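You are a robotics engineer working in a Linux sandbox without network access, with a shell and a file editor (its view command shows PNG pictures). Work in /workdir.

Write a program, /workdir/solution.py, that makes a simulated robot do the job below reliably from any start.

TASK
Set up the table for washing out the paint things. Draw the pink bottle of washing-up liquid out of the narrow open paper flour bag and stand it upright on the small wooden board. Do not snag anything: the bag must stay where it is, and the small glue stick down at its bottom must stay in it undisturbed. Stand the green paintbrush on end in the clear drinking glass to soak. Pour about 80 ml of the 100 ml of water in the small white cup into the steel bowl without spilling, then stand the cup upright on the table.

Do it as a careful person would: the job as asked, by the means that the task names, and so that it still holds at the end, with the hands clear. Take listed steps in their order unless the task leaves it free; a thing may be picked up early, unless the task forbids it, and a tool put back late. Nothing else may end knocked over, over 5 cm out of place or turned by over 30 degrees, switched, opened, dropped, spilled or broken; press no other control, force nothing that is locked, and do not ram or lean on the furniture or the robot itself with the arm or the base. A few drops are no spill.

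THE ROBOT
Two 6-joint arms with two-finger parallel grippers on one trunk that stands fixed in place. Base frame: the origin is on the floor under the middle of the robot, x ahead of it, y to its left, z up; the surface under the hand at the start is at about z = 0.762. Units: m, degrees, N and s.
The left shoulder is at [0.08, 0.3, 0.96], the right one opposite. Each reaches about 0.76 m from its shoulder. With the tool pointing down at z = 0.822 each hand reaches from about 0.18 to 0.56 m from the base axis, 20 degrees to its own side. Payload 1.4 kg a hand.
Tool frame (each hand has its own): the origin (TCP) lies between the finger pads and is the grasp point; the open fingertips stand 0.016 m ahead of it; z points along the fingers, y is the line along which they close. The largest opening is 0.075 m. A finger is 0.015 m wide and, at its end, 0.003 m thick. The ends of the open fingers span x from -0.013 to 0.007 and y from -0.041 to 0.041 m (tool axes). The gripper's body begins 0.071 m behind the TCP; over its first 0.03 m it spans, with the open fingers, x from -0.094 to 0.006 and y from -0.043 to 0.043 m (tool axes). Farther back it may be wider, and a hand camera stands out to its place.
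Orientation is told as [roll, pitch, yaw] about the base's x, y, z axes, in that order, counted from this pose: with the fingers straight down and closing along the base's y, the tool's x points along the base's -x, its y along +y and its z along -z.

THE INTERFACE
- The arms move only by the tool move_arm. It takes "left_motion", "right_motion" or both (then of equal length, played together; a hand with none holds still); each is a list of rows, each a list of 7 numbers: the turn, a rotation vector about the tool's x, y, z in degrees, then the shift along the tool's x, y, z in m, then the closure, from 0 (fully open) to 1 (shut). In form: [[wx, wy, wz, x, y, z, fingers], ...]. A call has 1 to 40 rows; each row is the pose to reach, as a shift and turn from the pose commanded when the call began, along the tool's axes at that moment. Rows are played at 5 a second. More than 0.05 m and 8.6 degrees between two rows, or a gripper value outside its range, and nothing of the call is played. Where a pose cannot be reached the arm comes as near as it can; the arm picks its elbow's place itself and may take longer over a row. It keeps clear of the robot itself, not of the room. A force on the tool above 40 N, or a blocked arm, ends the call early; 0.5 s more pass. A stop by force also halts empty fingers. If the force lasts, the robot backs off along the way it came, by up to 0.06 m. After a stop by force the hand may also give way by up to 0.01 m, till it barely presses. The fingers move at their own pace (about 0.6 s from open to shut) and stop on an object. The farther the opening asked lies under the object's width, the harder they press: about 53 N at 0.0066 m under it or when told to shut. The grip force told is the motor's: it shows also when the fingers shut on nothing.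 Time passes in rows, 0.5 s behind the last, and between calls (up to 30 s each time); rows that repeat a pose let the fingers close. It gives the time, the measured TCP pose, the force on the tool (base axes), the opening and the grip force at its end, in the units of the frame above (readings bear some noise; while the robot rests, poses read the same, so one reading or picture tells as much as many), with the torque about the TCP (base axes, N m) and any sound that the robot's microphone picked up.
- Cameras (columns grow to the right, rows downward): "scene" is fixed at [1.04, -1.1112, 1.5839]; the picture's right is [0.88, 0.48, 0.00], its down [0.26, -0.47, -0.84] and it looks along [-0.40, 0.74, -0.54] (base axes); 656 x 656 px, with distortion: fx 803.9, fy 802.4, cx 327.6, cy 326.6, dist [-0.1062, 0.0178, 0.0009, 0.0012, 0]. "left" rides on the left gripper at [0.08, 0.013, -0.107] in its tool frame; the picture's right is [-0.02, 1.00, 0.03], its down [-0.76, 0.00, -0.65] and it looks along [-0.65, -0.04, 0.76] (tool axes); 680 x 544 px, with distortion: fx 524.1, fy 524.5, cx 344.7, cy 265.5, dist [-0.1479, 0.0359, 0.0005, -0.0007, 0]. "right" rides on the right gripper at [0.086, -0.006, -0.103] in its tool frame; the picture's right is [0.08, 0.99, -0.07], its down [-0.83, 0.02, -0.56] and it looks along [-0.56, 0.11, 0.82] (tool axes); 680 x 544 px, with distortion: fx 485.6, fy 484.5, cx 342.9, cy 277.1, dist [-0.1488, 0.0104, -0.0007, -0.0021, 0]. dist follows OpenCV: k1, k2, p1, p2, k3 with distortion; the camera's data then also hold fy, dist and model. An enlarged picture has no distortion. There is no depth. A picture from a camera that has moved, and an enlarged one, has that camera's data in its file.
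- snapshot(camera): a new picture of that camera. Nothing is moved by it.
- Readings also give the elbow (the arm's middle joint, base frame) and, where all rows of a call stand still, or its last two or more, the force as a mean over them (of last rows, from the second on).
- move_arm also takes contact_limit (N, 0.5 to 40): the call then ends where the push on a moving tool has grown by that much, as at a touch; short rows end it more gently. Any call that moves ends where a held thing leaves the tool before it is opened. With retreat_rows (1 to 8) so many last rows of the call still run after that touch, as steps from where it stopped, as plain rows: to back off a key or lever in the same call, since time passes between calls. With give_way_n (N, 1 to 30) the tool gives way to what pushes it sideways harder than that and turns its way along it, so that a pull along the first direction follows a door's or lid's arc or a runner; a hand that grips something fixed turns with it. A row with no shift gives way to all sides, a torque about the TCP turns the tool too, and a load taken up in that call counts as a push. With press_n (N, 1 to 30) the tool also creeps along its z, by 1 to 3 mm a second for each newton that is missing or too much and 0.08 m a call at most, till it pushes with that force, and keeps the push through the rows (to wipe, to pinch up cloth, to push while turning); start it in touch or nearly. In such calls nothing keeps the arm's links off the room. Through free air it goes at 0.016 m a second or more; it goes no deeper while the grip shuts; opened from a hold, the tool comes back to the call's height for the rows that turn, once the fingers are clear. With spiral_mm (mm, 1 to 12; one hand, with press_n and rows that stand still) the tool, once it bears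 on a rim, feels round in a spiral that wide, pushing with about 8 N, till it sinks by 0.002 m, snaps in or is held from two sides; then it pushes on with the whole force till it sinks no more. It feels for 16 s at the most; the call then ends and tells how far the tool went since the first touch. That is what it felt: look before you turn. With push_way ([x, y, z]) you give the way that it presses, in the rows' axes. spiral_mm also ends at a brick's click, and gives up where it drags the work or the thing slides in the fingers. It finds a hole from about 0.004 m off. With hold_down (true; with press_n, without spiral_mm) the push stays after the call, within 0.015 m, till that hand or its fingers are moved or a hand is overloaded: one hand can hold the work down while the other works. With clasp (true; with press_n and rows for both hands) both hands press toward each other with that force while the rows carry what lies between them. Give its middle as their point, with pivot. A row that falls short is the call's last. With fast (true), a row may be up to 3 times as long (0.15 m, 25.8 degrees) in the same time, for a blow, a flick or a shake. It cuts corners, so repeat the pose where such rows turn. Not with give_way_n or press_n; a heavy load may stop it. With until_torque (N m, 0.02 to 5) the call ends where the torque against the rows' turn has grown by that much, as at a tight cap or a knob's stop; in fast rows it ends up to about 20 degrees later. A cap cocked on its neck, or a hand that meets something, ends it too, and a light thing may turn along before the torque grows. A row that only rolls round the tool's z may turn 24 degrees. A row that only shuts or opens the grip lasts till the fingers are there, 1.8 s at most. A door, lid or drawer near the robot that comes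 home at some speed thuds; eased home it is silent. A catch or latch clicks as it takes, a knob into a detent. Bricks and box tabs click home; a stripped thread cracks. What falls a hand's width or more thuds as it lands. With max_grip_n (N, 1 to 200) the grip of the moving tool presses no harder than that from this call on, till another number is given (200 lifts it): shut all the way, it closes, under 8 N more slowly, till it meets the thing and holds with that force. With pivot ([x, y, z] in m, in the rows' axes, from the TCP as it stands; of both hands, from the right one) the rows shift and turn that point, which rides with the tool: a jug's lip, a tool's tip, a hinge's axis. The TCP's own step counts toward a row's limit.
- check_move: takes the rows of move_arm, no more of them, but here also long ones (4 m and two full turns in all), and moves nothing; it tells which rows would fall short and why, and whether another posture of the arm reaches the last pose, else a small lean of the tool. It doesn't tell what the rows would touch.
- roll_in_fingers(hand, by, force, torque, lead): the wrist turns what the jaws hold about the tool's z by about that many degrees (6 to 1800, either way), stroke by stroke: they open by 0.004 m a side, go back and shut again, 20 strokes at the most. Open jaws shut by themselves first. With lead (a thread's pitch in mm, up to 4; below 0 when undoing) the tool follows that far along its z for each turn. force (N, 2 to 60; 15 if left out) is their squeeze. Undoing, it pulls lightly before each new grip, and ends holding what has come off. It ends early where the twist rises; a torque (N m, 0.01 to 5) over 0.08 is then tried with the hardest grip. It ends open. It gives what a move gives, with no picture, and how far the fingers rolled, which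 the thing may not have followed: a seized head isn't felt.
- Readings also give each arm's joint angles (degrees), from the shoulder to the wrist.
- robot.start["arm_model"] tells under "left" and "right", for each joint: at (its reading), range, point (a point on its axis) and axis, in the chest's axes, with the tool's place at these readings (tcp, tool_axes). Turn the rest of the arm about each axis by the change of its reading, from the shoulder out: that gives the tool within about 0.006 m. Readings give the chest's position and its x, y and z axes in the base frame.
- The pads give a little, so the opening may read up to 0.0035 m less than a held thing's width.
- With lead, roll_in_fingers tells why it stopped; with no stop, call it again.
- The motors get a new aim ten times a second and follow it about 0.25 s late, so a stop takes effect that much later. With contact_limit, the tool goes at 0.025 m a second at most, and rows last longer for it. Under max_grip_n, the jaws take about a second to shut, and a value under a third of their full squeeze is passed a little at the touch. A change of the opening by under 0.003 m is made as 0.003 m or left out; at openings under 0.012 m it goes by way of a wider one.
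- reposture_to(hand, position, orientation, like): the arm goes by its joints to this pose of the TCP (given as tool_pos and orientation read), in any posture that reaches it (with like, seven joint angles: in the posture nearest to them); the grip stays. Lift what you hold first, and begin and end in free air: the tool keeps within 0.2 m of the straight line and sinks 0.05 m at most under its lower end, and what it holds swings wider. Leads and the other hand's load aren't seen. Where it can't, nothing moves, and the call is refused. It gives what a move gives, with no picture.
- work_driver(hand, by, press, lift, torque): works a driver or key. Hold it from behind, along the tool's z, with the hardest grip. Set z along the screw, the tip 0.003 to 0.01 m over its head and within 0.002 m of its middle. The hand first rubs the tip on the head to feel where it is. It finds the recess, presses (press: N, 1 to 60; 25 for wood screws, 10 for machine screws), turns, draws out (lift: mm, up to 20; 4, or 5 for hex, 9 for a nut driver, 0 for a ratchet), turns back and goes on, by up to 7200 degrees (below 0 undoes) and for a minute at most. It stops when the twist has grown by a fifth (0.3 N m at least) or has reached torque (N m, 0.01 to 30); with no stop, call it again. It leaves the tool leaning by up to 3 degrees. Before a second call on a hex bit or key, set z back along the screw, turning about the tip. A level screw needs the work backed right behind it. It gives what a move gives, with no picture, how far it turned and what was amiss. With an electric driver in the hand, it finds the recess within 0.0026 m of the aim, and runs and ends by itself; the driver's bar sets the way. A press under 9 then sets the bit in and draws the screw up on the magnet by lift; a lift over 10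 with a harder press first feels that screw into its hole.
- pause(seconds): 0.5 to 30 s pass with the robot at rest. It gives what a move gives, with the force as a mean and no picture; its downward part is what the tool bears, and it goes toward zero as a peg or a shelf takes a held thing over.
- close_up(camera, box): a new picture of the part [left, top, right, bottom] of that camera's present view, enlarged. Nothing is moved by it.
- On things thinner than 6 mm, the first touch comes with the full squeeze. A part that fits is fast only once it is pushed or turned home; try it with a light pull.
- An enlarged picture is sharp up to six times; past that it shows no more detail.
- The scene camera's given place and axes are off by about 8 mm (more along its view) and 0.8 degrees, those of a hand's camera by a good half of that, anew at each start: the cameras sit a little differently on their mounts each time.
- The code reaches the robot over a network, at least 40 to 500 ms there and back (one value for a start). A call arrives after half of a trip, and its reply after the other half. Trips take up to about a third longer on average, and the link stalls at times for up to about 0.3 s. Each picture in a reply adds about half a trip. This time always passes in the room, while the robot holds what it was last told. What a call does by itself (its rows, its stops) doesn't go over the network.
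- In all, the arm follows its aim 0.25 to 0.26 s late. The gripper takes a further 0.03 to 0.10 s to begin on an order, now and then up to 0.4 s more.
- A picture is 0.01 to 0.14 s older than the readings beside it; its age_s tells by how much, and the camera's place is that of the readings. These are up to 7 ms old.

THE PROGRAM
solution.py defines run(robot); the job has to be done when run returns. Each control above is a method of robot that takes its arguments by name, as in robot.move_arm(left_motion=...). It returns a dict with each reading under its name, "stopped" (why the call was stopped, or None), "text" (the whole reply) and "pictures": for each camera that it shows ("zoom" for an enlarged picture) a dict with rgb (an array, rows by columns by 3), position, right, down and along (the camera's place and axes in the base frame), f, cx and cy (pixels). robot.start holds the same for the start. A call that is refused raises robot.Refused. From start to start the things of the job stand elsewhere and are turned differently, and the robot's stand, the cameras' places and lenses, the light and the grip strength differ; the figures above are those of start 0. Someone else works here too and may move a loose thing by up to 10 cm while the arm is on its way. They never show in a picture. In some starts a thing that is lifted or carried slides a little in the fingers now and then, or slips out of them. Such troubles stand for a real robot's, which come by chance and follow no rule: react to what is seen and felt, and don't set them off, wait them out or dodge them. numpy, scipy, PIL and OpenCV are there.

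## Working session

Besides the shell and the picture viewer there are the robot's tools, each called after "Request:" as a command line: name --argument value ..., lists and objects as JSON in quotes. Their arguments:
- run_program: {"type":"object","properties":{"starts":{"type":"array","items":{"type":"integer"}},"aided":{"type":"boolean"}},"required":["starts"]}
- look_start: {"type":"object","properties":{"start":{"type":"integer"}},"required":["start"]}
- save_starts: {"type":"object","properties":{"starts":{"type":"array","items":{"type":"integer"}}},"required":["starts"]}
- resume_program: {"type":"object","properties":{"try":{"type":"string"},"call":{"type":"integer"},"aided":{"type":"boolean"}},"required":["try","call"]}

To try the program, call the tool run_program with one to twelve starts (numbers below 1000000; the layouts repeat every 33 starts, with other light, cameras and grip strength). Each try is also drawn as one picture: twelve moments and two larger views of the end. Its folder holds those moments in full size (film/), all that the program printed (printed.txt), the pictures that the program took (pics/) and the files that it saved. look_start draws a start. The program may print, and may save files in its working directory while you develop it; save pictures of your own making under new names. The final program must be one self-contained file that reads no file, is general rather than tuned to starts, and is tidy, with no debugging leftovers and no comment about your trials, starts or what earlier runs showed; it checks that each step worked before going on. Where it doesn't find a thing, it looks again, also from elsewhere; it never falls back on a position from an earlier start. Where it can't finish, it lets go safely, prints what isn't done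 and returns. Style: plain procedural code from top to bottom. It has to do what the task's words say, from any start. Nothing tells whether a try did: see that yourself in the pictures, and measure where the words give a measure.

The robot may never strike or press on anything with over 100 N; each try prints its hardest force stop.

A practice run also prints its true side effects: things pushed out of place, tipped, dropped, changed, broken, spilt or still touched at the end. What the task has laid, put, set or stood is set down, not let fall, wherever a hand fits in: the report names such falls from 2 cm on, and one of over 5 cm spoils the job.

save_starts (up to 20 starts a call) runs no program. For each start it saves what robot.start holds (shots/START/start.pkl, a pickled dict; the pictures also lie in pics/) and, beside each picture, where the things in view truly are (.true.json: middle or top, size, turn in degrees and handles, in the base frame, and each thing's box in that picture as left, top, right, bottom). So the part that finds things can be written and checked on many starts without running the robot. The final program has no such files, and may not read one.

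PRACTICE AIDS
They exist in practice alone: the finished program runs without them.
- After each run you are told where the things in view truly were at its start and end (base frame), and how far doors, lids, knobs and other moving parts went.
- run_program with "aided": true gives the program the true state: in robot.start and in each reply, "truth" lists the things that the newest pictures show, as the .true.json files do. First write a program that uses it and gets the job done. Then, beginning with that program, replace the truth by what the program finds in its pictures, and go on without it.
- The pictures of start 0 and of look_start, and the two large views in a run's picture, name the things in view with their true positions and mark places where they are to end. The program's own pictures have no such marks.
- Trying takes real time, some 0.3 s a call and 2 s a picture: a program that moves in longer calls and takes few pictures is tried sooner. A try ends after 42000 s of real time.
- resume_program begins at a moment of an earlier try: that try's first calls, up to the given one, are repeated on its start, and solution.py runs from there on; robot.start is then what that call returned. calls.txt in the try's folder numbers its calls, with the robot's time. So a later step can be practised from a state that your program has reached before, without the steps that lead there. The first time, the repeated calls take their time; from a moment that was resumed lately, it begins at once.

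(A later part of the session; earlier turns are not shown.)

```bash
cd /workdir && cat src/c_know.py src/d_room.py
```

```text
# ---------------------------------------------------------------- what is known

# All that isn't known exactly (the cameras' seats, the joints' offsets, the table's height, the things' sizes and
# poses) is one vector of unknowns, w["x"]. Each sighting of a thing adds equations; all are solved together.
THINGS = ("bag", "bowl", "board", "bottle", "cup", "brush", "glass")
ABOUT_TABLE_HEIGHT = 0.762
STANDING = np.array([0.05, 0.05, 0.0003, 0.002, 0.002, 0.5])
GOOD_FIT, NO_FIT = 0.55, 0.36


def add_unknowns(w, spreads):
    """Add unknowns that are expected to be zero, give or take these spreads, and return their places in the vector."""
    first = len(w["x"])
    w["x"], w["spread"] = np.r_[w["x"], np.zeros(len(spreads))], np.r_[w["spread"], spreads]
    return np.arange(first, len(w["x"]))


def new_world(robot):
    w = {"robot": robot, "dice": np.random.default_rng(1), "x": np.zeros(0), "spread": np.zeros(0), "sightings": [],
         "things": {}, "finished": [], "mistaken": [], "arms": {}, "headroom": 0.0,
         "lenses": {name: dict(picture, camera=name) for name, picture in robot.start["pictures"].items()}}
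    w["table_slot"] = add_unknowns(w, [0.008])
    w["scene_slot"] = add_unknowns(w, [0.009] * 3 + [0.7 * DEG] * 3)
    w["size_slots"] = {name: add_unknowns(w, [0.012]) for name in SHAPES}
    for name, side in (("left", -1.0), ("right", 1.0)):
        w["arms"][name] = {
            "name": name, "side": side, "shoulder": np.array([0.06, -0.3 * side, 0.96]),
            "closure": 0.0, "weight": 0.0, "hook": np.zeros(3), "way": np.zeros(6), "drag": np.zeros((2, 6)),
            "goal": np.zeros(6), "offsets": np.zeros(6),
            "joint_slot": add_unknowns(w, np.array([0.5, 0.3, 0.3, 1.8, 1.8, 2.5]) * DEG),
            "base_slot": add_unknowns(w, [0.005, 0.004, 0.003]),
            "camera_slot": add_unknowns(w, [0.0045] * 3 + [0.35 * DEG] * 3)}
    take_readings(w, robot.start)
    for name, arm in w["arms"].items():
        arm["seat"] = inverse(arm["told"]) @ told_camera(w["lenses"][name])
        fit = measure(w["lenses"][name], "fingers", inverse(arm["seat"]), 0.014, lambda points: True, tilt=0.5 * DEG)
        if fit and fit["found"] > 0.4:
            add_sighting(w, w["lenses"][name], "fingers", fit)
        arm["order"], arm["goal"], arm["came_from"] = arm["read"], arm["q"], None
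    return w


def take_readings(w, reply):
    for name, arm in w["arms"].items():
        rot = Rotation.from_euler("xyz", reply[name + "_orientation"], degrees=True).as_matrix() @ turn(1, np.pi)
        arm["told"] = pose(rot, reply[name + "_tool_pos"])
        arm["read"] = np.delete(reply[name + "_joint angles"], 2) * DEG
        arm["gap"] = reply[name + "_finger_gap"]
    refresh_arms(w)


def refresh_arms(w):
    """Work out the arms' true postures from their readings."""
    for arm in w["arms"].values():
        arm["base"] = pose(turn(1, SHOULDER_LEAN), arm["shoulder"] + w["x"][arm["base_slot"]])
        arm["goal"] = arm["goal"] + w["x"][arm["joint_slot"]] - arm["offsets"]
        arm["offsets"] = w["x"][arm["joint_slot"]]
        arm["q"] = arm["read"] + arm["offsets"] + bending(arm, arm["read"], arm["way"], arm["weight"])


def table_height(w):
    return ABOUT_TABLE_HEIGHT + w["x"][w["table_slot"][0]]


def other_arm(w, arm):
    return w["arms"]["left" if arm["name"] == "right" else "right"]


def tool_pose(w, arm, x):
    change = x - w["x"]
    return shifted(tool_at(arm, arm["q"] + change[..., arm["joint_slot"]]), change[..., arm["base_slot"]])


def camera_seat(w, arm):
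    return nudged(arm["seat"], w["x"][arm["camera_slot"]])


def camera_pose(w, picture, x):
    """Where the camera truly was for a picture that has just been taken."""
    if picture["camera"] == "scene":
        return nudged(told_camera(picture), x[..., w["scene_slot"]])
    arm = w["arms"][picture["camera"]]
    return tool_pose(w, arm, x) @ nudged(inverse(arm["told"]) @ told_camera(picture), x[..., arm["camera_slot"]])


def thing_pose(w, name, x=None):
    x, thing = w["x"] if x is None else x, w["things"][name]
    if thing["holder"]:
        return tool_pose(w, w["arms"][thing["holder"]], x) @ nudged(np.eye(4), x[..., thing["slot"]]) @ thing["pose"]
    return shifted(nudged(thing["pose"], x[..., thing["slot"]]), (ABOUT_TABLE_HEIGHT + x[..., w["table_slot"]]) * UP)


def resting_height(w, name, at):
    """How far over the table a thing's frame lies when it rests at this place."""
    floor = 0.0
    for under, half, height in (("bag", BAG_HALF, BAG_FLOOR), ("board", BOARD_HALF, 2 * BOARD_HALF[2])):
        if name == "bottle" and under in w["things"]:
            floor = np.where((abs(carried(inverse(thing_pose(w, under)), at)) < half)[..., :2].all(-1), height, floor)
    return floor + (BRUSH_RADIUS if name == "brush" else 0.0) + 0 * at[..., 2]


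def note_standing(w, name, frame, spreads=STANDING):
    """From now on the thing rests about here."""
    at = xyz(frame[0, 3], frame[1, 3], resting_height(w, name, frame[None, :3, 3])[0])
    w["things"][name] = {"pose": pose(turn(2, heading(frame[:3, 0])), at), "slot": add_unknowns(w, spreads), "holder": None}


def note_leaning(w, name, frame):
    """From now on the thing rests about at this pose, on something else than the table."""
    slot = add_unknowns(w, [0.005] * 3 + [4 * DEG] * 3)
    w["things"][name] = {"pose": shifted(frame, -table_height(w) * UP), "slot": slot, "holder": None}


def note_held(w, arm, name, held, spreads):
    """From now on the thing rides with the tool, about at this pose in its frame."""
    w["things"][name] = {"pose": held, "slot": add_unknowns(w, spreads), "holder": arm["name"]}


def load_of(w, arm):
    """The name of what a hand holds and its pose in the tool's frame; None for an empty hand."""
    for name, thing in w["things"].items():
        if thing["holder"] == arm["name"]:
            return name, nudged(np.eye(4), w["x"][thing["slot"]]) @ thing["pose"]
    return None


def solve(w):
    """Find the unknowns that fit all sightings best; those that disagree with the rest count little."""
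    for _ in range(3):
        matrix, pull = np.diag(w["spread"] ** -2.0), np.zeros(len(w["x"]))
        for seen in w["sightings"]:
            matrix[np.ix_(seen["slots"], seen["slots"])] += seen["trust"] * seen["rows"].T @ seen["rows"]
            pull[seen["slots"]] += seen["trust"] * seen["rows"].T @ seen["values"]
        w["x"], w["certainty"] = np.linalg.solve(matrix, pull), matrix
        w["misfit"] = ((w["x"] / w["spread"]) ** 2).sum()
        for seen in w["sightings"]:
            misfit = ((seen["rows"] @ w["x"][seen["slots"]] - seen["values"]) ** 2).sum()
            seen["trust"] = 1 / (1 + misfit / 12)
            w["misfit"] += 12 * np.log1p(misfit / 12)
    refresh_arms(w)


def expected_view(w, picture, name, x):
    """The pose that a thing's middle should be measured at in a picture's axes. One that is larger seems nearer."""
    frame = tool_pose(w, w["arms"][picture["camera"]], x) if name == "fingers" else thing_pose(w, name, x)
    view = inverse(camera_pose(w, picture, x)) @ frame @ pose(at=SHAPES[name][1])
    return shifted(view, -view[..., :3, 3] * x[..., w["size_slots"][name]])


def view_and_slopes(w, picture, name):
    """The expected view, and how it changes with each unknown."""
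    view = expected_view(w, picture, name, w["x"])
    return view, difference(view, expected_view(w, picture, name, w["x"] + 1e-5 * np.eye(len(w["x"])))).T / 1e-5


def doubt(w, picture, name):
    """How far from its expected place a thing may well show in a picture."""
    solve(w)
    rows = view_and_slopes(w, picture, name)[1][:3]
    return np.sqrt(np.linalg.eigvalsh(rows @ np.linalg.solve(w["certainty"], rows.T))[-1])


def add_sighting(w, picture, name, fit):
    """Take a measured pose into what is known, unless it doesn't go with the rest."""
    measured = fit["pose"] @ pose(at=SHAPES[name][1])
    blur = {"bag": 0.003, "bowl": 0.001}.get(name, 0.0005) + (picture["camera"] != "scene") * 0.0015 * length(measured[:3, 3])
    blurs = np.repeat([blur, (3 if name == "bag" else 1) * DEG], 3)
    noise = np.linalg.inv(4 * fit["information"] + 1e-3 * np.eye(6)) + np.diag(blurs ** 2)
    whiten = np.linalg.inv(np.linalg.cholesky((noise + noise.T) / 2))
    solve(w)
    earlier, misfit = w["sightings"], w["misfit"]
    for _ in range(2):
        expected, rows = view_and_slopes(w, picture, name)
        rows = whiten @ rows
        slots = np.flatnonzero(abs(rows).max(0) > 1e-3)
        values = whiten @ difference(expected, measured) + rows @ w["x"]
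        w["sightings"] = earlier + [{"camera": picture["camera"], "slots": slots, "rows": rows[:, slots], "values": values,
                                     "trust": 1.0}]
        solve(w)
    fit["misfit"] = w["misfit"] - misfit  #DBG
    if w["misfit"] < misfit + 16:
        return True
    w["sightings"] = earlier
    solve(w)
    return False


def sightings_of(w, name):
    """The sightings of a thing at its present place."""
    return [seen for seen in w["sightings"] if np.isin(w["things"][name]["slot"], seen["slots"]).any()]


# ---------------------------------------------------------------- what may be run into, and what hides things

PLATFORM = (pose(at=[0.04, 0, 0.845]), np.array([0.118, 0.452, 0.028]))
MAST = (pose(at=[-0.03, 0, 0.87]), 0.035, 1.0)
BOWL_WALL = np.array([[0.0, 0.0], [0.05, 0.0], [0.09, 0.04], [BOWL_TOP, BOWL_HEIGHT]])

# Balls (x, y, z, radius) that cover the upper arm, the forearm and the wrist, by the number of the link's frame.
LINK_BALLS = {
    1: [[0, 0, 0.09, 0.036], [0, 0, 0.15, 0.036], [0, 0, 0.21, 0.036]],
    2: [[-0.02, 0, 0.01, 0.06], [-0.04, 0, 0.07, 0.04], [-0.03, 0, 0.12, 0.036], [-0.015, 0, 0.18, 0.036]],
    3: [[0, -0.015, 0, 0.04], [0, 0.015, 0, 0.04], [-0.04, 0, 0.035, 0.034], [-0.07, 0, 0.074, 0.04]]}


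def hand_balls(w, arm, gap):
    """Balls that cover the gripper and its camera, in the tool's frame."""
    finger = [[0.005, 0.001, 0.014, 0.002], [-0.009, 0.001, 0.014, 0.002], [0.004, 0.002, 0.0, 0.003],
              [0.003, 0.003, -0.014, 0.004], [-0.024, 0.003, -0.012, 0.004], [0.001, 0.006, -0.03, 0.007],
              [-0.036, 0.006, -0.034, 0.007], [-0.001, 0.009, -0.046, 0.01], [-0.001, 0.009, -0.063, 0.011],
              [-0.03, 0.008, -0.058, 0.013], [-0.058, 0.008, -0.058, 0.012], [-0.086, 0.007, -0.063, 0.01]]
    balls = [[x, s * (gap / 2 + y), z, r] for x, y, z, r in finger for s in (-1, 1)]
    balls += [[x, y, -0.074, 0.014] for x in (-0.005, -0.044, -0.082) for y in (-0.032, 0, 0.032)]
    balls += [[-0.044, 0, z, 0.034] for z in (-0.105, -0.135, -0.165)] + [[-0.08, 0, -0.098, 0.02]]
    camera = carried(camera_seat(w, arm), [[0, 0, -0.016]])[0]
    balls += [[*(camera + t * ([-0.015, 0, -0.13] - camera)), 0.009] for t in (0.3, 0.55, 0.8)]
    return np.array(balls + [[*camera, 0.019]])


def thing_balls(name):
    """Balls that cover a thing which is carried, in its own frame."""
    if name == "brush":
        return np.array([[x, 0, 0, 0.008] for x in np.linspace(-0.094, 0.094, 11)])
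    if name == "bottle":
        return np.array([[x, 0, z, 0.027] for x in (-0.014, 0.014) for z in (0.025, 0.06, 0.1, 0.14)])
    return np.array([[(r - 0.003) * np.cos(a), (r - 0.003) * np.sin(a), z, 0.004] for a in np.arange(10) * np.pi / 5
                     for r, z in ((CUP_FOOT, 0.003), (0.032, CUP_HEIGHT / 2), (CUP_TOP, CUP_HEIGHT - 0.003))])


def arm_balls(w, arm, q, load=None, gap=None):
    """Middles and radii of the balls that cover an arm and its load, for one posture or a stack of them."""
    frames = arm_frames(arm, q)
    parts = [(frames[k], np.array(balls)) for k, balls in LINK_BALLS.items()]
    parts.append((frames[-1], hand_balls(w, arm, gap or arm["gap"])))
    if load:
        parts.append((frames[-1] @ load[1], thing_balls(load[0])))
    return (np.concatenate([carried(frame, balls[:, :3]) for frame, balls in parts], -2),
            np.concatenate([balls[:, 3] for _, balls in parts]))


def line_distance(points, a, b):
    along = np.clip(((points - a) * (b - a)).sum(-1) / ((b - a) ** 2).sum(-1), 0, 1)
    return length(points - a - along[..., None] * (b - a))


def box_distance(points, frame, half):
    over = abs((points - frame[:3, 3]) @ frame[:3, :3]) - half
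    return length(np.maximum(over, 0)) + np.minimum(over.max(-1), 0)


def drum_distance(points, frame, radius, height):
    local = (points - frame[:3, 3]) @ frame[:3, :3]
    out, up = length(local[..., :2]) - radius, abs(local[..., 2] - height / 2) - height / 2
    return np.hypot(np.maximum(out, 0), np.maximum(up, 0)) + np.minimum(np.maximum(out, up), 0)


def thing_distance(points, name, frame):
    if name == "bowl":
        local = points - frame[:3, 3]
        flat = np.stack([length(local[..., :2]), local[..., 2]], -1)
        return np.min([line_distance(flat, a, b) for a, b in zip(BOWL_WALL, BOWL_WALL[1:])], 0)
    if name == "bottle":
        return np.minimum(drum_distance(points, frame, 0.038, 0.16), drum_distance(points, frame, 0.016, BOTTLE_HEIGHT))
    if name in ("cup", "glass"):
        return drum_distance(points, frame, *((CUP_TOP, CUP_HEIGHT) if name == "cup" else (GLASS_TOP, GLASS_HEIGHT)))
    if name == "brush":
        return box_distance(points, frame, [BRUSH_HALF, 0.008, 0.008])
    half, corner = (BOARD_HALF, 0.0) if name == "board" else (BAG_HALF, 0.01)
    return box_distance(points, shifted(frame, UP * half[2]), half - corner) - corner


def elbow_room(w, places, name):
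    """How far places on the table are from all the other things, seen from above."""
    gaps = [box_distance(xyz(places[:, 0], places[:, 1], PLATFORM[0][2, 3]), *PLATFORM)]
    for other, thing in w["things"].items():
        if other != name and not thing["holder"]:
            frame = thing_pose(w, other)
            level = xyz(places[:, 0], places[:, 1], frame[2, 3] + 0.005)
            gaps.append(length(level - frame[:3, 3]) - BOWL_TOP if other == "bowl" else thing_distance(level, other, frame))
    return np.min(gaps, 0)


def room_distance(w, points, skip=()):
    """Distance from points to the nearest thing on the table or fixed part of the robot."""
    gaps = [box_distance(points, *PLATFORM), drum_distance(points, *MAST)]
    gaps += [thing_distance(points, name, thing_pose(w, name)) for name, thing in w["things"].items()
             if name not in skip and not thing["holder"]]
    return np.min(gaps, 0)


def guard_room(w, arm, q):
    """Room left till the robot itself, going by its motors alone, holds the hand back from its platform."""
    balls = hand_balls(w, arm, WIDEST_GAP)
    tools = tool_at(dict(arm, base=pose(at=arm["shoulder"])), q - arm["offsets"])
    return (box_distance(carried(tools, balls[:, :3]), *PLATFORM) - balls[:, 3] - 0.012 * (balls[:, 0] < 0.01)).min(-1)


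def clearance(w, arm, q, skip=(), load=None, gap=None):
    """Free room around an arm and its load (name, pose in the tool). The table's level is well known, so it counts less."""
    points, radii = arm_balls(w, arm, q, load, gap)
    height = points[..., 2] - table_height(w) - w["headroom"]
    free = np.minimum(room_distance(w, points, skip), height + 0.014 + 3 * np.minimum(height - radii, 0))
    other = other_arm(w, arm)
    frames = arm_frames(other, other["q"])
    corners = [frame[:3, 3] for frame in frames[1:5] + [frames[-1], frames[-1] @ other["seat"]]]
    for a, b in zip(corners, corners[1:]):
        free = np.minimum(free, line_distance(points, a, b) - 0.09)
    elbow = arm_frames(arm, q)[2][..., None, :3, 3]
    own = line_distance(points, arm["shoulder"] - 0.05 * UP, elbow) - 0.055
    free = np.where(np.arange(len(radii)) < len(LINK_BALLS[1] + LINK_BALLS[2]), free, np.minimum(free, own))
    return np.minimum((free - radii).min(-1), guard_room(w, arm, q))


def gripper_distance(points, gap):
    """How far, at least, points in the tool's frame are from its wedge-shaped fingers and its body."""
    x, y, z = np.moveaxis(points, -1, 0)
    back, out = 0.016 - z, abs(y) - gap / 2
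    finger = np.max([-back, -0.82 * (x + 0.009) - 0.57 * back, -out, out - 0.003 - 0.26 * back], 0)
    body = np.maximum(0.076 - back, abs(y) - 0.05)
    return np.maximum(np.minimum(finger, body), abs(x + 0.045) - 0.052)


def behind_gripper(start, end, gap, least=0.0):
    """Whether the gripper stands on a line of sight that starts near it; all in the tool's frame."""
    reach = np.minimum(np.linspace(least, 0.18, 30), length(end - start)[..., None])
    return gripper_distance(start[..., None, :] + unit(end - start)[..., None, :] * reach[..., None], gap).min(-1) < 0.003


def in_the_open(w, camera, eye, points, name):
    """Whether nothing known, the camera's own arm aside, stands between an eye and points of the named thing."""
    reach = np.minimum(0.022 * 1.13 ** np.arange(30), length(eye - points)[..., None])
    rays = points[..., None, :] + unit(eye - points)[..., None, :] * reach[..., None]
    slim = [name, "glass", "brush", "board"] + ["bottle"] * (name == "bag")
    free = room_distance(w, rays, slim).min(-1) > 0.004
    for arm in w["arms"].values():
        load = load_of(w, arm)
        if load and load[0] not in slim:
            free &= thing_distance(np.linspace(points, eye, 40), load[0], thing_pose(w, load[0])).min(0) > 0.003
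        if arm["name"] != camera:
            middles, radii = arm_balls(w, arm, arm["q"])
            free &= (line_distance(middles, points[..., None, :], eye) > radii).all(-1)
            to_tool = inverse(tool_at(arm, arm["q"]))
            free &= ~behind_gripper(carried(to_tool, points), carried(to_tool, [eye]), arm["gap"])
    return free & (name != "bowl" or eye[2] > table_height(w) + BOWL_HEIGHT + 0.04)
```

```bash
cd /workdir && cat src/e_look.py src/f_move.py
```

```text
# ---------------------------------------------------------------- looking

def camera_now(w, camera):
    if camera == "scene":
        return camera_pose(w, w["lenses"]["scene"], w["x"])
    arm = w["arms"][camera]
    return tool_at(arm, arm["q"]) @ camera_seat(w, arm)


def visible(w, camera, points, name):
    """Whether a camera, where it now is, has a free line of sight to points of a thing."""
    free = in_the_open(w, camera, camera_now(w, camera)[:3, 3], points, name)
    if camera != "scene":
        arm = w["arms"][camera]
        free &= ~behind_gripper(camera_seat(w, arm)[:3, 3], carried(inverse(tool_at(arm, arm["q"])), points), arm["gap"], 0.04)
    return free


def share_in_sight(w, camera, name):
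    frame, eye = thing_pose(w, name), camera_now(w, camera)
    points = carried(frame, edge_points(name, (inverse(frame) @ eye)[:3, 3])[0])
    return (in_picture(w["lenses"][camera], carried(inverse(eye), points)) & visible(w, camera, points, name)).mean()


def take_picture(w, camera, middle=None, radius=0.0):
    """A new picture; given a ball, one that is enlarged to it."""
    lens, box = w["lenses"][camera], None
    if middle is not None:
        centre = carried(inverse(camera_now(w, camera)), [middle])[0]
        size = np.array(lens["rgb"].shape[1::-1])
        half = max(radius * lens["f"] * length(centre) / max(centre[2], 0.01) ** 2, 45)
        if half < 0.36 * size.min():
            at = np.clip(pixels(lens, centre), half, size - 1 - half)
            box = [int(v) for v in np.r_[at - half, at + half]]
    reply = w["robot"].close_up(camera=camera, box=box) if box else w["robot"].snapshot(camera=camera)
    log_pic(w, camera, reply)  #DBG
    return dict(reply["pictures"]["zoom" if box else camera], camera=camera)


def picture_of(w, camera, name, frame, slack):
    return take_picture(w, camera, carried(frame, [SHAPES[name][1]])[0], 1.2 * SHAPES[name][2] + slack)


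def fit_in(w, picture, name, frame, slack, tilt=3 * DEG):
    """Measure a thing near a pose in the room."""
    eye = camera_pose(w, picture, w["x"])
    fit = measure(picture, name, inverse(eye) @ frame, slack,
                  lambda points: visible(w, picture["camera"], carried(eye, points), name), tilt)
    log_fit(w, picture, name, fit)  #DBG
    return fit


def is_good(fit):
    return fit is not None and fit["found"] > GOOD_FIT


def sight(w, picture, name):
    """Measure a thing where it is believed to be. Gives "there", "gone" or "unclear"."""
    slack = min(0.008 + 3 * doubt(w, picture, name), 0.1)
    fit = fit_in(w, picture, name, thing_pose(w, name), slack, (8 if w["things"][name]["holder"] else 3) * DEG)
    if is_good(fit):
        return "there" if add_sighting(w, picture, name, fit) else "unclear"
    return "gone" if fit and fit["found"] < NO_FIT and share_in_sight(w, picture["camera"], name) > 0.75 else "unclear"


def sight_all(w, camera):
    """Take one picture and measure all that should be in it. Gives the names of the things that are there."""
    picture = take_picture(w, camera)
    return [name for name in ("bowl", "board", "cup", "bottle", "glass", "brush")
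            if name in w["things"] and share_in_sight(w, camera, name) > 0.55 and sight(w, picture, name) == "there"]


def likely_places(w, picture, name, around=None):
    """Try a resting thing's outline all over the table, or around a point, and give the poses where it fits best."""
    _, middle, radius = SHAPES[name]
    eye = camera_pose(w, picture, w["x"])
    step = 0.004 if radius < 0.1 else 0.009
    x, y = np.meshgrid(np.arange(-0.05, 1.0, step), np.arange(-1.05, 1.05, step))
    places = xyz(x.ravel(), y.ravel(), table_height(w))
    keep = length(abs(places[:, :2]) - [0.06, 0.3]) < 0.9 if around is None else length((places - around)[:, :2]) < 0.16
    places = places[keep]
    places = places[elbow_room(w, places, name) > {"bottle": -1, "brush": -0.03}.get(name, 0.018)]
    places[:, 2] += resting_height(w, name, places)
    centres = carried(inverse(eye), places + middle[2] * UP)
    keep = in_picture(picture, centres)
    places, centres = places[keep], centres[keep]
    if len(places) == 0:
        return []
    scale = picture["f"] / np.median(centres[:, 2])
    rgb = picture["rgb"].astype(np.float32)
    yaws = heading(eye[:3, 3] - places)[None]
    if name in ("bag", "board", "brush"):
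        colour, size = {"bag": (LIGHT, 0.025), "board": (WOOD, 0.025), "brush": (GREEN, 0.004)}[name]
        tint = cv2.GaussianBlur(rgb @ colour, (0, 0), size * scale) - cv2.GaussianBlur(rgb @ colour, (0, 0), 2.5 * size * scale)
        places = places[np.argsort(-sample(tint, pixels(picture, centres)))[:1200 if name == "brush" else 5000]]
        yaws = np.arange(0, 2 * np.pi if name == "brush" else np.pi, 10 * step + 0.03)[:, None] + np.zeros(len(places))
    frames = pose(turn(2, yaws), places).reshape(-1, 4, 4)
    scores = outline_scores(picture, name, inverse(eye) @ frames, slopes(rgb, max(0.45 * step * scale, 0.6)))
    order = np.argsort(-scores)[:600]
    frames = frames[order[visible(w, picture["camera"], frames[order, :3, 3] + UP * max(middle[2], 0.06), name)]]
    best = []
    while len(frames) and len(best) < 4:
        best.append(frames[0])
        frames = frames[length(frames[:, :3, 3] - frames[0, :3, 3]) > 0.6 * radius]
    return best


def outline_scores(picture, name, frames, gradients):
    """How well a thing's outline fits at each of many poses in the camera's axes; the poor ones are dropped early."""
    eyes = inverse(frames)[:, :3, 3]
    sectors = np.round(heading(eyes) / 0.5) + 20 * np.round(unit(eyes)[:, 2] / 0.25)
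    groups = [np.flatnonzero(sectors == sector) for sector in np.unique(sectors)]
    models = [edge_points(name, eyes[group].mean(0)).astype(np.float32) for group in groups]
    scores, frames = np.ones(len(frames)), frames.astype(np.float32)
    for every, count in ((9, len(frames)), (3, 15000), (1, 3000)):
        least = np.sort(scores)[-min(count, len(scores))]
        scores[scores < least] = -1
        for group, model in zip(groups, models):
            group = group[scores[group] >= least]
            if len(group):
                at, normal = outline_in(picture, frames[group], model[:, ::every])
                scores[group] = edge_strength(gradients, at, normal, model[3, ::every], CONTRAST.get(name, 15.0)).mean(1)
    return scores


def bristles_first(w, picture, frame):
    """The brush's pose or the same handle the other way round, whichever has the pale bristles at its end."""
    both = np.array([frame, frame @ pose(turn(2, np.pi), [-0.051, 0, 0])])
    spots = xyz(np.linspace(0.056, 0.096, 14), np.array([0, -0.018, 0.018])[:, None], 0).reshape(-1, 3)
    at = pixels(picture, carried(inverse(camera_pose(w, picture, w["x"])) @ both, spots))
    on, left, right = sample(picture["rgb"].astype(np.float32), at).reshape(2, 3, -1, 3).swapaxes(0, 1)
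    return both[np.minimum(length(on - left), length(on - right)).mean(1).argmax()]


def search(w, picture, name, around=None):
    """Look for a thing in a picture and make sure of it in an enlarged one. True if it was found."""
    for frame in likely_places(w, picture, name, around):
        if any(other == name and length(frame[:3, 3] - at) < 0.3 * SHAPES[name][2] for other, at in w["mistaken"]):
            continue
        near = picture_of(w, picture["camera"], name, frame, 0.05)
        frame = bristles_first(w, near, frame) if name == "brush" else frame
        fit = fit_in(w, near, name, frame, 0.012)
        if is_good(fit):
            before = dict(w["things"])
            note_standing(w, name, frame)
            if add_sighting(w, near, name, fit):
                return True
            w["things"] = before
    return False


# ---------------------------------------------------------------- moving

PARKED = np.array([0, -25, 100, 60, 90, 0]) * DEG


def tool_of(arm):
    return tool_at(arm, arm["q"])


def start_afresh(w, arm):
    """After a stop the motors are told to stay where they were read. Let the arm come to rest and go on from there."""
    arm["order"], arm["was_stopped"] = arm["read"], True
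    take_readings(w, w["robot"].pause(seconds=1.5))
    arm["weight"] *= arm["gap"] > 0.005
    refresh_arms(w)
    arm["goal"] = arm["q"]


def send(w, arm, orders, **options):
    """Play joint orders, one to a row. Raises RuntimeError if the arm is stopped on the way."""
    fine = [arm["order"]]
    for order in orders:
        step = difference(tool_at(arm, fine[-1]), tool_at(arm, order))
        parts = int(max(length(step[:3]) / 0.045, length(step[3:]) / (8 * DEG))) + 1
        fine.extend(np.linspace(fine[-1], order, parts + 1)[1:])
    for first in range(1, len(fine), 40):
        part = np.array(fine[first:first + 40])
        steps = inverse(tool_at(arm, arm["order"])) @ tool_at(arm, part)
        rows = np.c_[to_vector(steps[:, :3, :3]) / DEG, steps[:, :3, 3], np.full(len(part), arm["closure"])]
        reply = w["robot"].move_arm(**{arm["name"] + "_motion": rows.tolist()}, **options)
        take_readings(w, reply)
        arm["order"] = part[-1]
        log_move(w, arm, reply, len(part))  #DBG
        if reply["stopped"] or "out of reach" in reply["text"]:
            start_afresh(w, arm)
            raise RuntimeError(f"the {arm['name']} arm was stopped ({reply['stopped'] or 'out of reach'})")


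def orders_for(arm, path, ways, weights):
    """What the motors must be told so that the soft arm truly takes these postures under its load."""
    sag = np.asarray(weights)[..., None] * levers(arm, path, arm["hook"]) / STIFFNESS
    drag = ways * friction(arm, path, weights) + np.where(ways > 0, arm["drag"][1], arm["drag"][0])
    return np.clip(path - arm["offsets"] - bending(arm, path, ways, weights) - sag + drag, JOINT_LOW, JOINT_HIGH)


def follow(w, arm, path, pace=1.0, weight=None):
    """Move along a path of postures, easing in and out. With weight, the load borne changes to that on the way."""
    path = np.vstack([arm["goal"], path])
    tools = tool_at(arm, path)
    steps = difference(tools[:-1], tools[1:])
    cost = np.max([length(steps[:, :3]) / 0.04, length(steps[:, 3:]) / (7 * DEG),
                   abs(np.diff(path, axis=0)).max(1) / (10 * DEG)], 0) / pace
    run = np.r_[0, np.cumsum(cost + 1e-6)]
    weights = [arm["weight"], arm["weight"] if weight is None else weight]
    calls = int(run[-1] / 34) + 1
    arm["came_from"] = path
    for call in range(calls):
        rows = int(max(min(1.5 * run[-1] / calls, run[-1] / calls + 4), 2 * np.ptp(weights))) + 1
        speed = np.minimum(np.minimum(np.arange(rows) + 1, rows - np.arange(rows)), 5)
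        at = (call + np.r_[0, np.cumsum(speed), speed.sum()] / speed.sum()) * run[-1] / calls
        postures = np.array([np.interp(at, run, column) for column in path.T]).T
        ways = []
        for change in np.diff(postures, axis=0):
            arm["way"] = np.where((abs(change) > 1e-5) & (np.ptp(postures, axis=0) > 0.15 * DEG), np.sign(change), arm["way"])
            ways.append(arm["way"])
        borne = np.interp(at[1:], run[[0, -1]], weights)
        arm["goal"], arm["weight"] = postures[-1], borne[-1]
        send(w, arm, orders_for(arm, postures[1:], np.array(ways), borne))
    arm["came_from"] = None


def settle(w, arm, within=0.0015, tries=3):
    """Work off what friction has left between the arm and its goal, and learn that friction."""
    for _ in range(tries):
        off = difference(tool_of(arm), tool_at(arm, arm["goal"]))
        if length(off[:3]) < within and length(off[3:]) < within / 0.1:
            return
        short = np.clip(arm["goal"] - arm["q"], -1.5 * DEG, 1.5 * DEG)
        for k in np.flatnonzero(abs(short) > 0.09 * DEG):
            arm["drag"][int(arm["way"][k] > 0), k] += short[k]
            arm["way"][k] = np.sign(short[k])
        most = 0.3 * DEG + 1.5 * friction(arm, arm["q"], arm["weight"])
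        arm["drag"] = np.clip(arm["drag"], -most, most)
        send(w, arm, [orders_for(arm, arm["goal"], arm["way"], arm["weight"])] * 2)


def go_straight(w, arm, tools, pace=1.0, weight=None, strict=True):
    """Move the tool on straight lines to one pose, or through several; if not strict, as near to them as the arm gets."""
    corners = np.concatenate([tool_at(arm, arm["goal"])[None], tools.reshape(-1, 4, 4)])
    share = np.linspace(0.1, 1, 10)[:, None]
    line = nudged(corners[:-1, None], share * difference(corners[:-1], corners[1:])[:, None]).reshape(-1, 4, 4)
    if strict and room_at(arm, line).min() < -5 * DEG:
        raise RuntimeError(f"a pose is beyond the {arm['name']} arm's reach")
    follow(w, arm, joints_for(arm, line), pace, weight)


def levelled(arm, path, held):
    """The postures, with the tool turned about its own point so that what it holds is upright."""
    tools = tool_at(arm, path)
    axis = (tools @ held)[..., :3, 2]
    fix = unit(np.cross(axis, UP)) * np.arccos(np.clip(axis[..., 2:], -1, 1))
    return joints_for(arm, pose(from_vector(fix) @ tools[..., :3, :3], tools[..., :3, 3]))


def find_route(w, arm, goal):
    """A path of postures that keeps clear of everything and keeps a bottle or cup upright; None if there is none."""
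    start, load, t = arm["goal"], load_of(w, arm), np.linspace(0, 1, 31)[:, None]
    ends = np.minimum(clearance(w, arm, np.array([start, goal]), load=load), 0.04)
    wanted = np.minimum(0.04, np.minimum(ends[0] + 0.15 * t[:, 0], ends[1] + 0.15 * (1 - t[:, 0])))[1:-1] - 0.002
    best = (np.inf, None)
    for spread, count in ((0.0, 1), (0.4, 40), (0.8, 50), (1.0, 50), (1.7, 80), (0.6, 150), (1.2, 150)):
        bends = spread * DEG * (w["dice"].normal(size=(2, count, 1, 6)) * [15, 20, 25, 25, 20, 20] - [0, 20, 10, 0, 0, 0])
        paths = start + t * (goal - start) + 3 * t * (1 - t) * ((1 - t) * bends[0] + t * bends[1])
        paths[:, 1:-1] = np.clip(paths[:, 1:-1], JOINT_LOW + arm["offsets"], JOINT_HIGH + arm["offsets"])
        if load and load[0] != "brush":
            paths[:, 1:-1] = levelled(arm, paths[:, 1:-1], load[1])
        room = clearance(w, arm, paths[:, 1:-1], load=load)
        jumps = abs(np.diff(paths, axis=1)).max(-1)
        lacking = np.maximum(wanted - room, 0).max(1)
        safe = (room > np.minimum(wanted - 0.004, 0.012)).all(1) & (jumps.max(1) < 25 * DEG)
        safe &= joint_room(arm, paths).min(1) > -3 * DEG
        cost = np.where(safe, jumps.sum(1) + 100 * lacking, np.inf)
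        if cost.min() < best[0]:
            best = (cost.min(), paths[cost.argmin()])
            if lacking[cost.argmin()] < 0.004:
                break
    return best[1]


def travel(w, arm, goal, pace=1.0):
    """Go to a posture by a clear way; from a place too cramped for one, rise first."""
    if abs(goal - arm["goal"]).max() > 0.2 * DEG:
        arm["drag"] = 0.3 * arm["drag"]
        path = find_route(w, arm, goal)
        if path is None:
            log("  no route; rising")  #DBG
            go_straight(w, arm, shifted(tool_of(arm), 0.06 * UP), 0.3, strict=False)
            path = find_route(w, arm, goal)
        if path is None:
            raise RuntimeError(f"there is no clear way for the {arm['name']} arm")
        follow(w, arm, path[1:], pace)


def park(w, arm):
    if abs(PARKED - arm["goal"]).max() > 8 * DEG and not load_of(w, arm):
        travel(w, arm, PARKED)


def set_fingers(w, arm, gap, force=200):
    arm["closure"] = float(np.clip(1 - gap / WIDEST_GAP, 0, 1))
    send(w, arm, [arm["order"]] * 2, max_grip_n=force)
```

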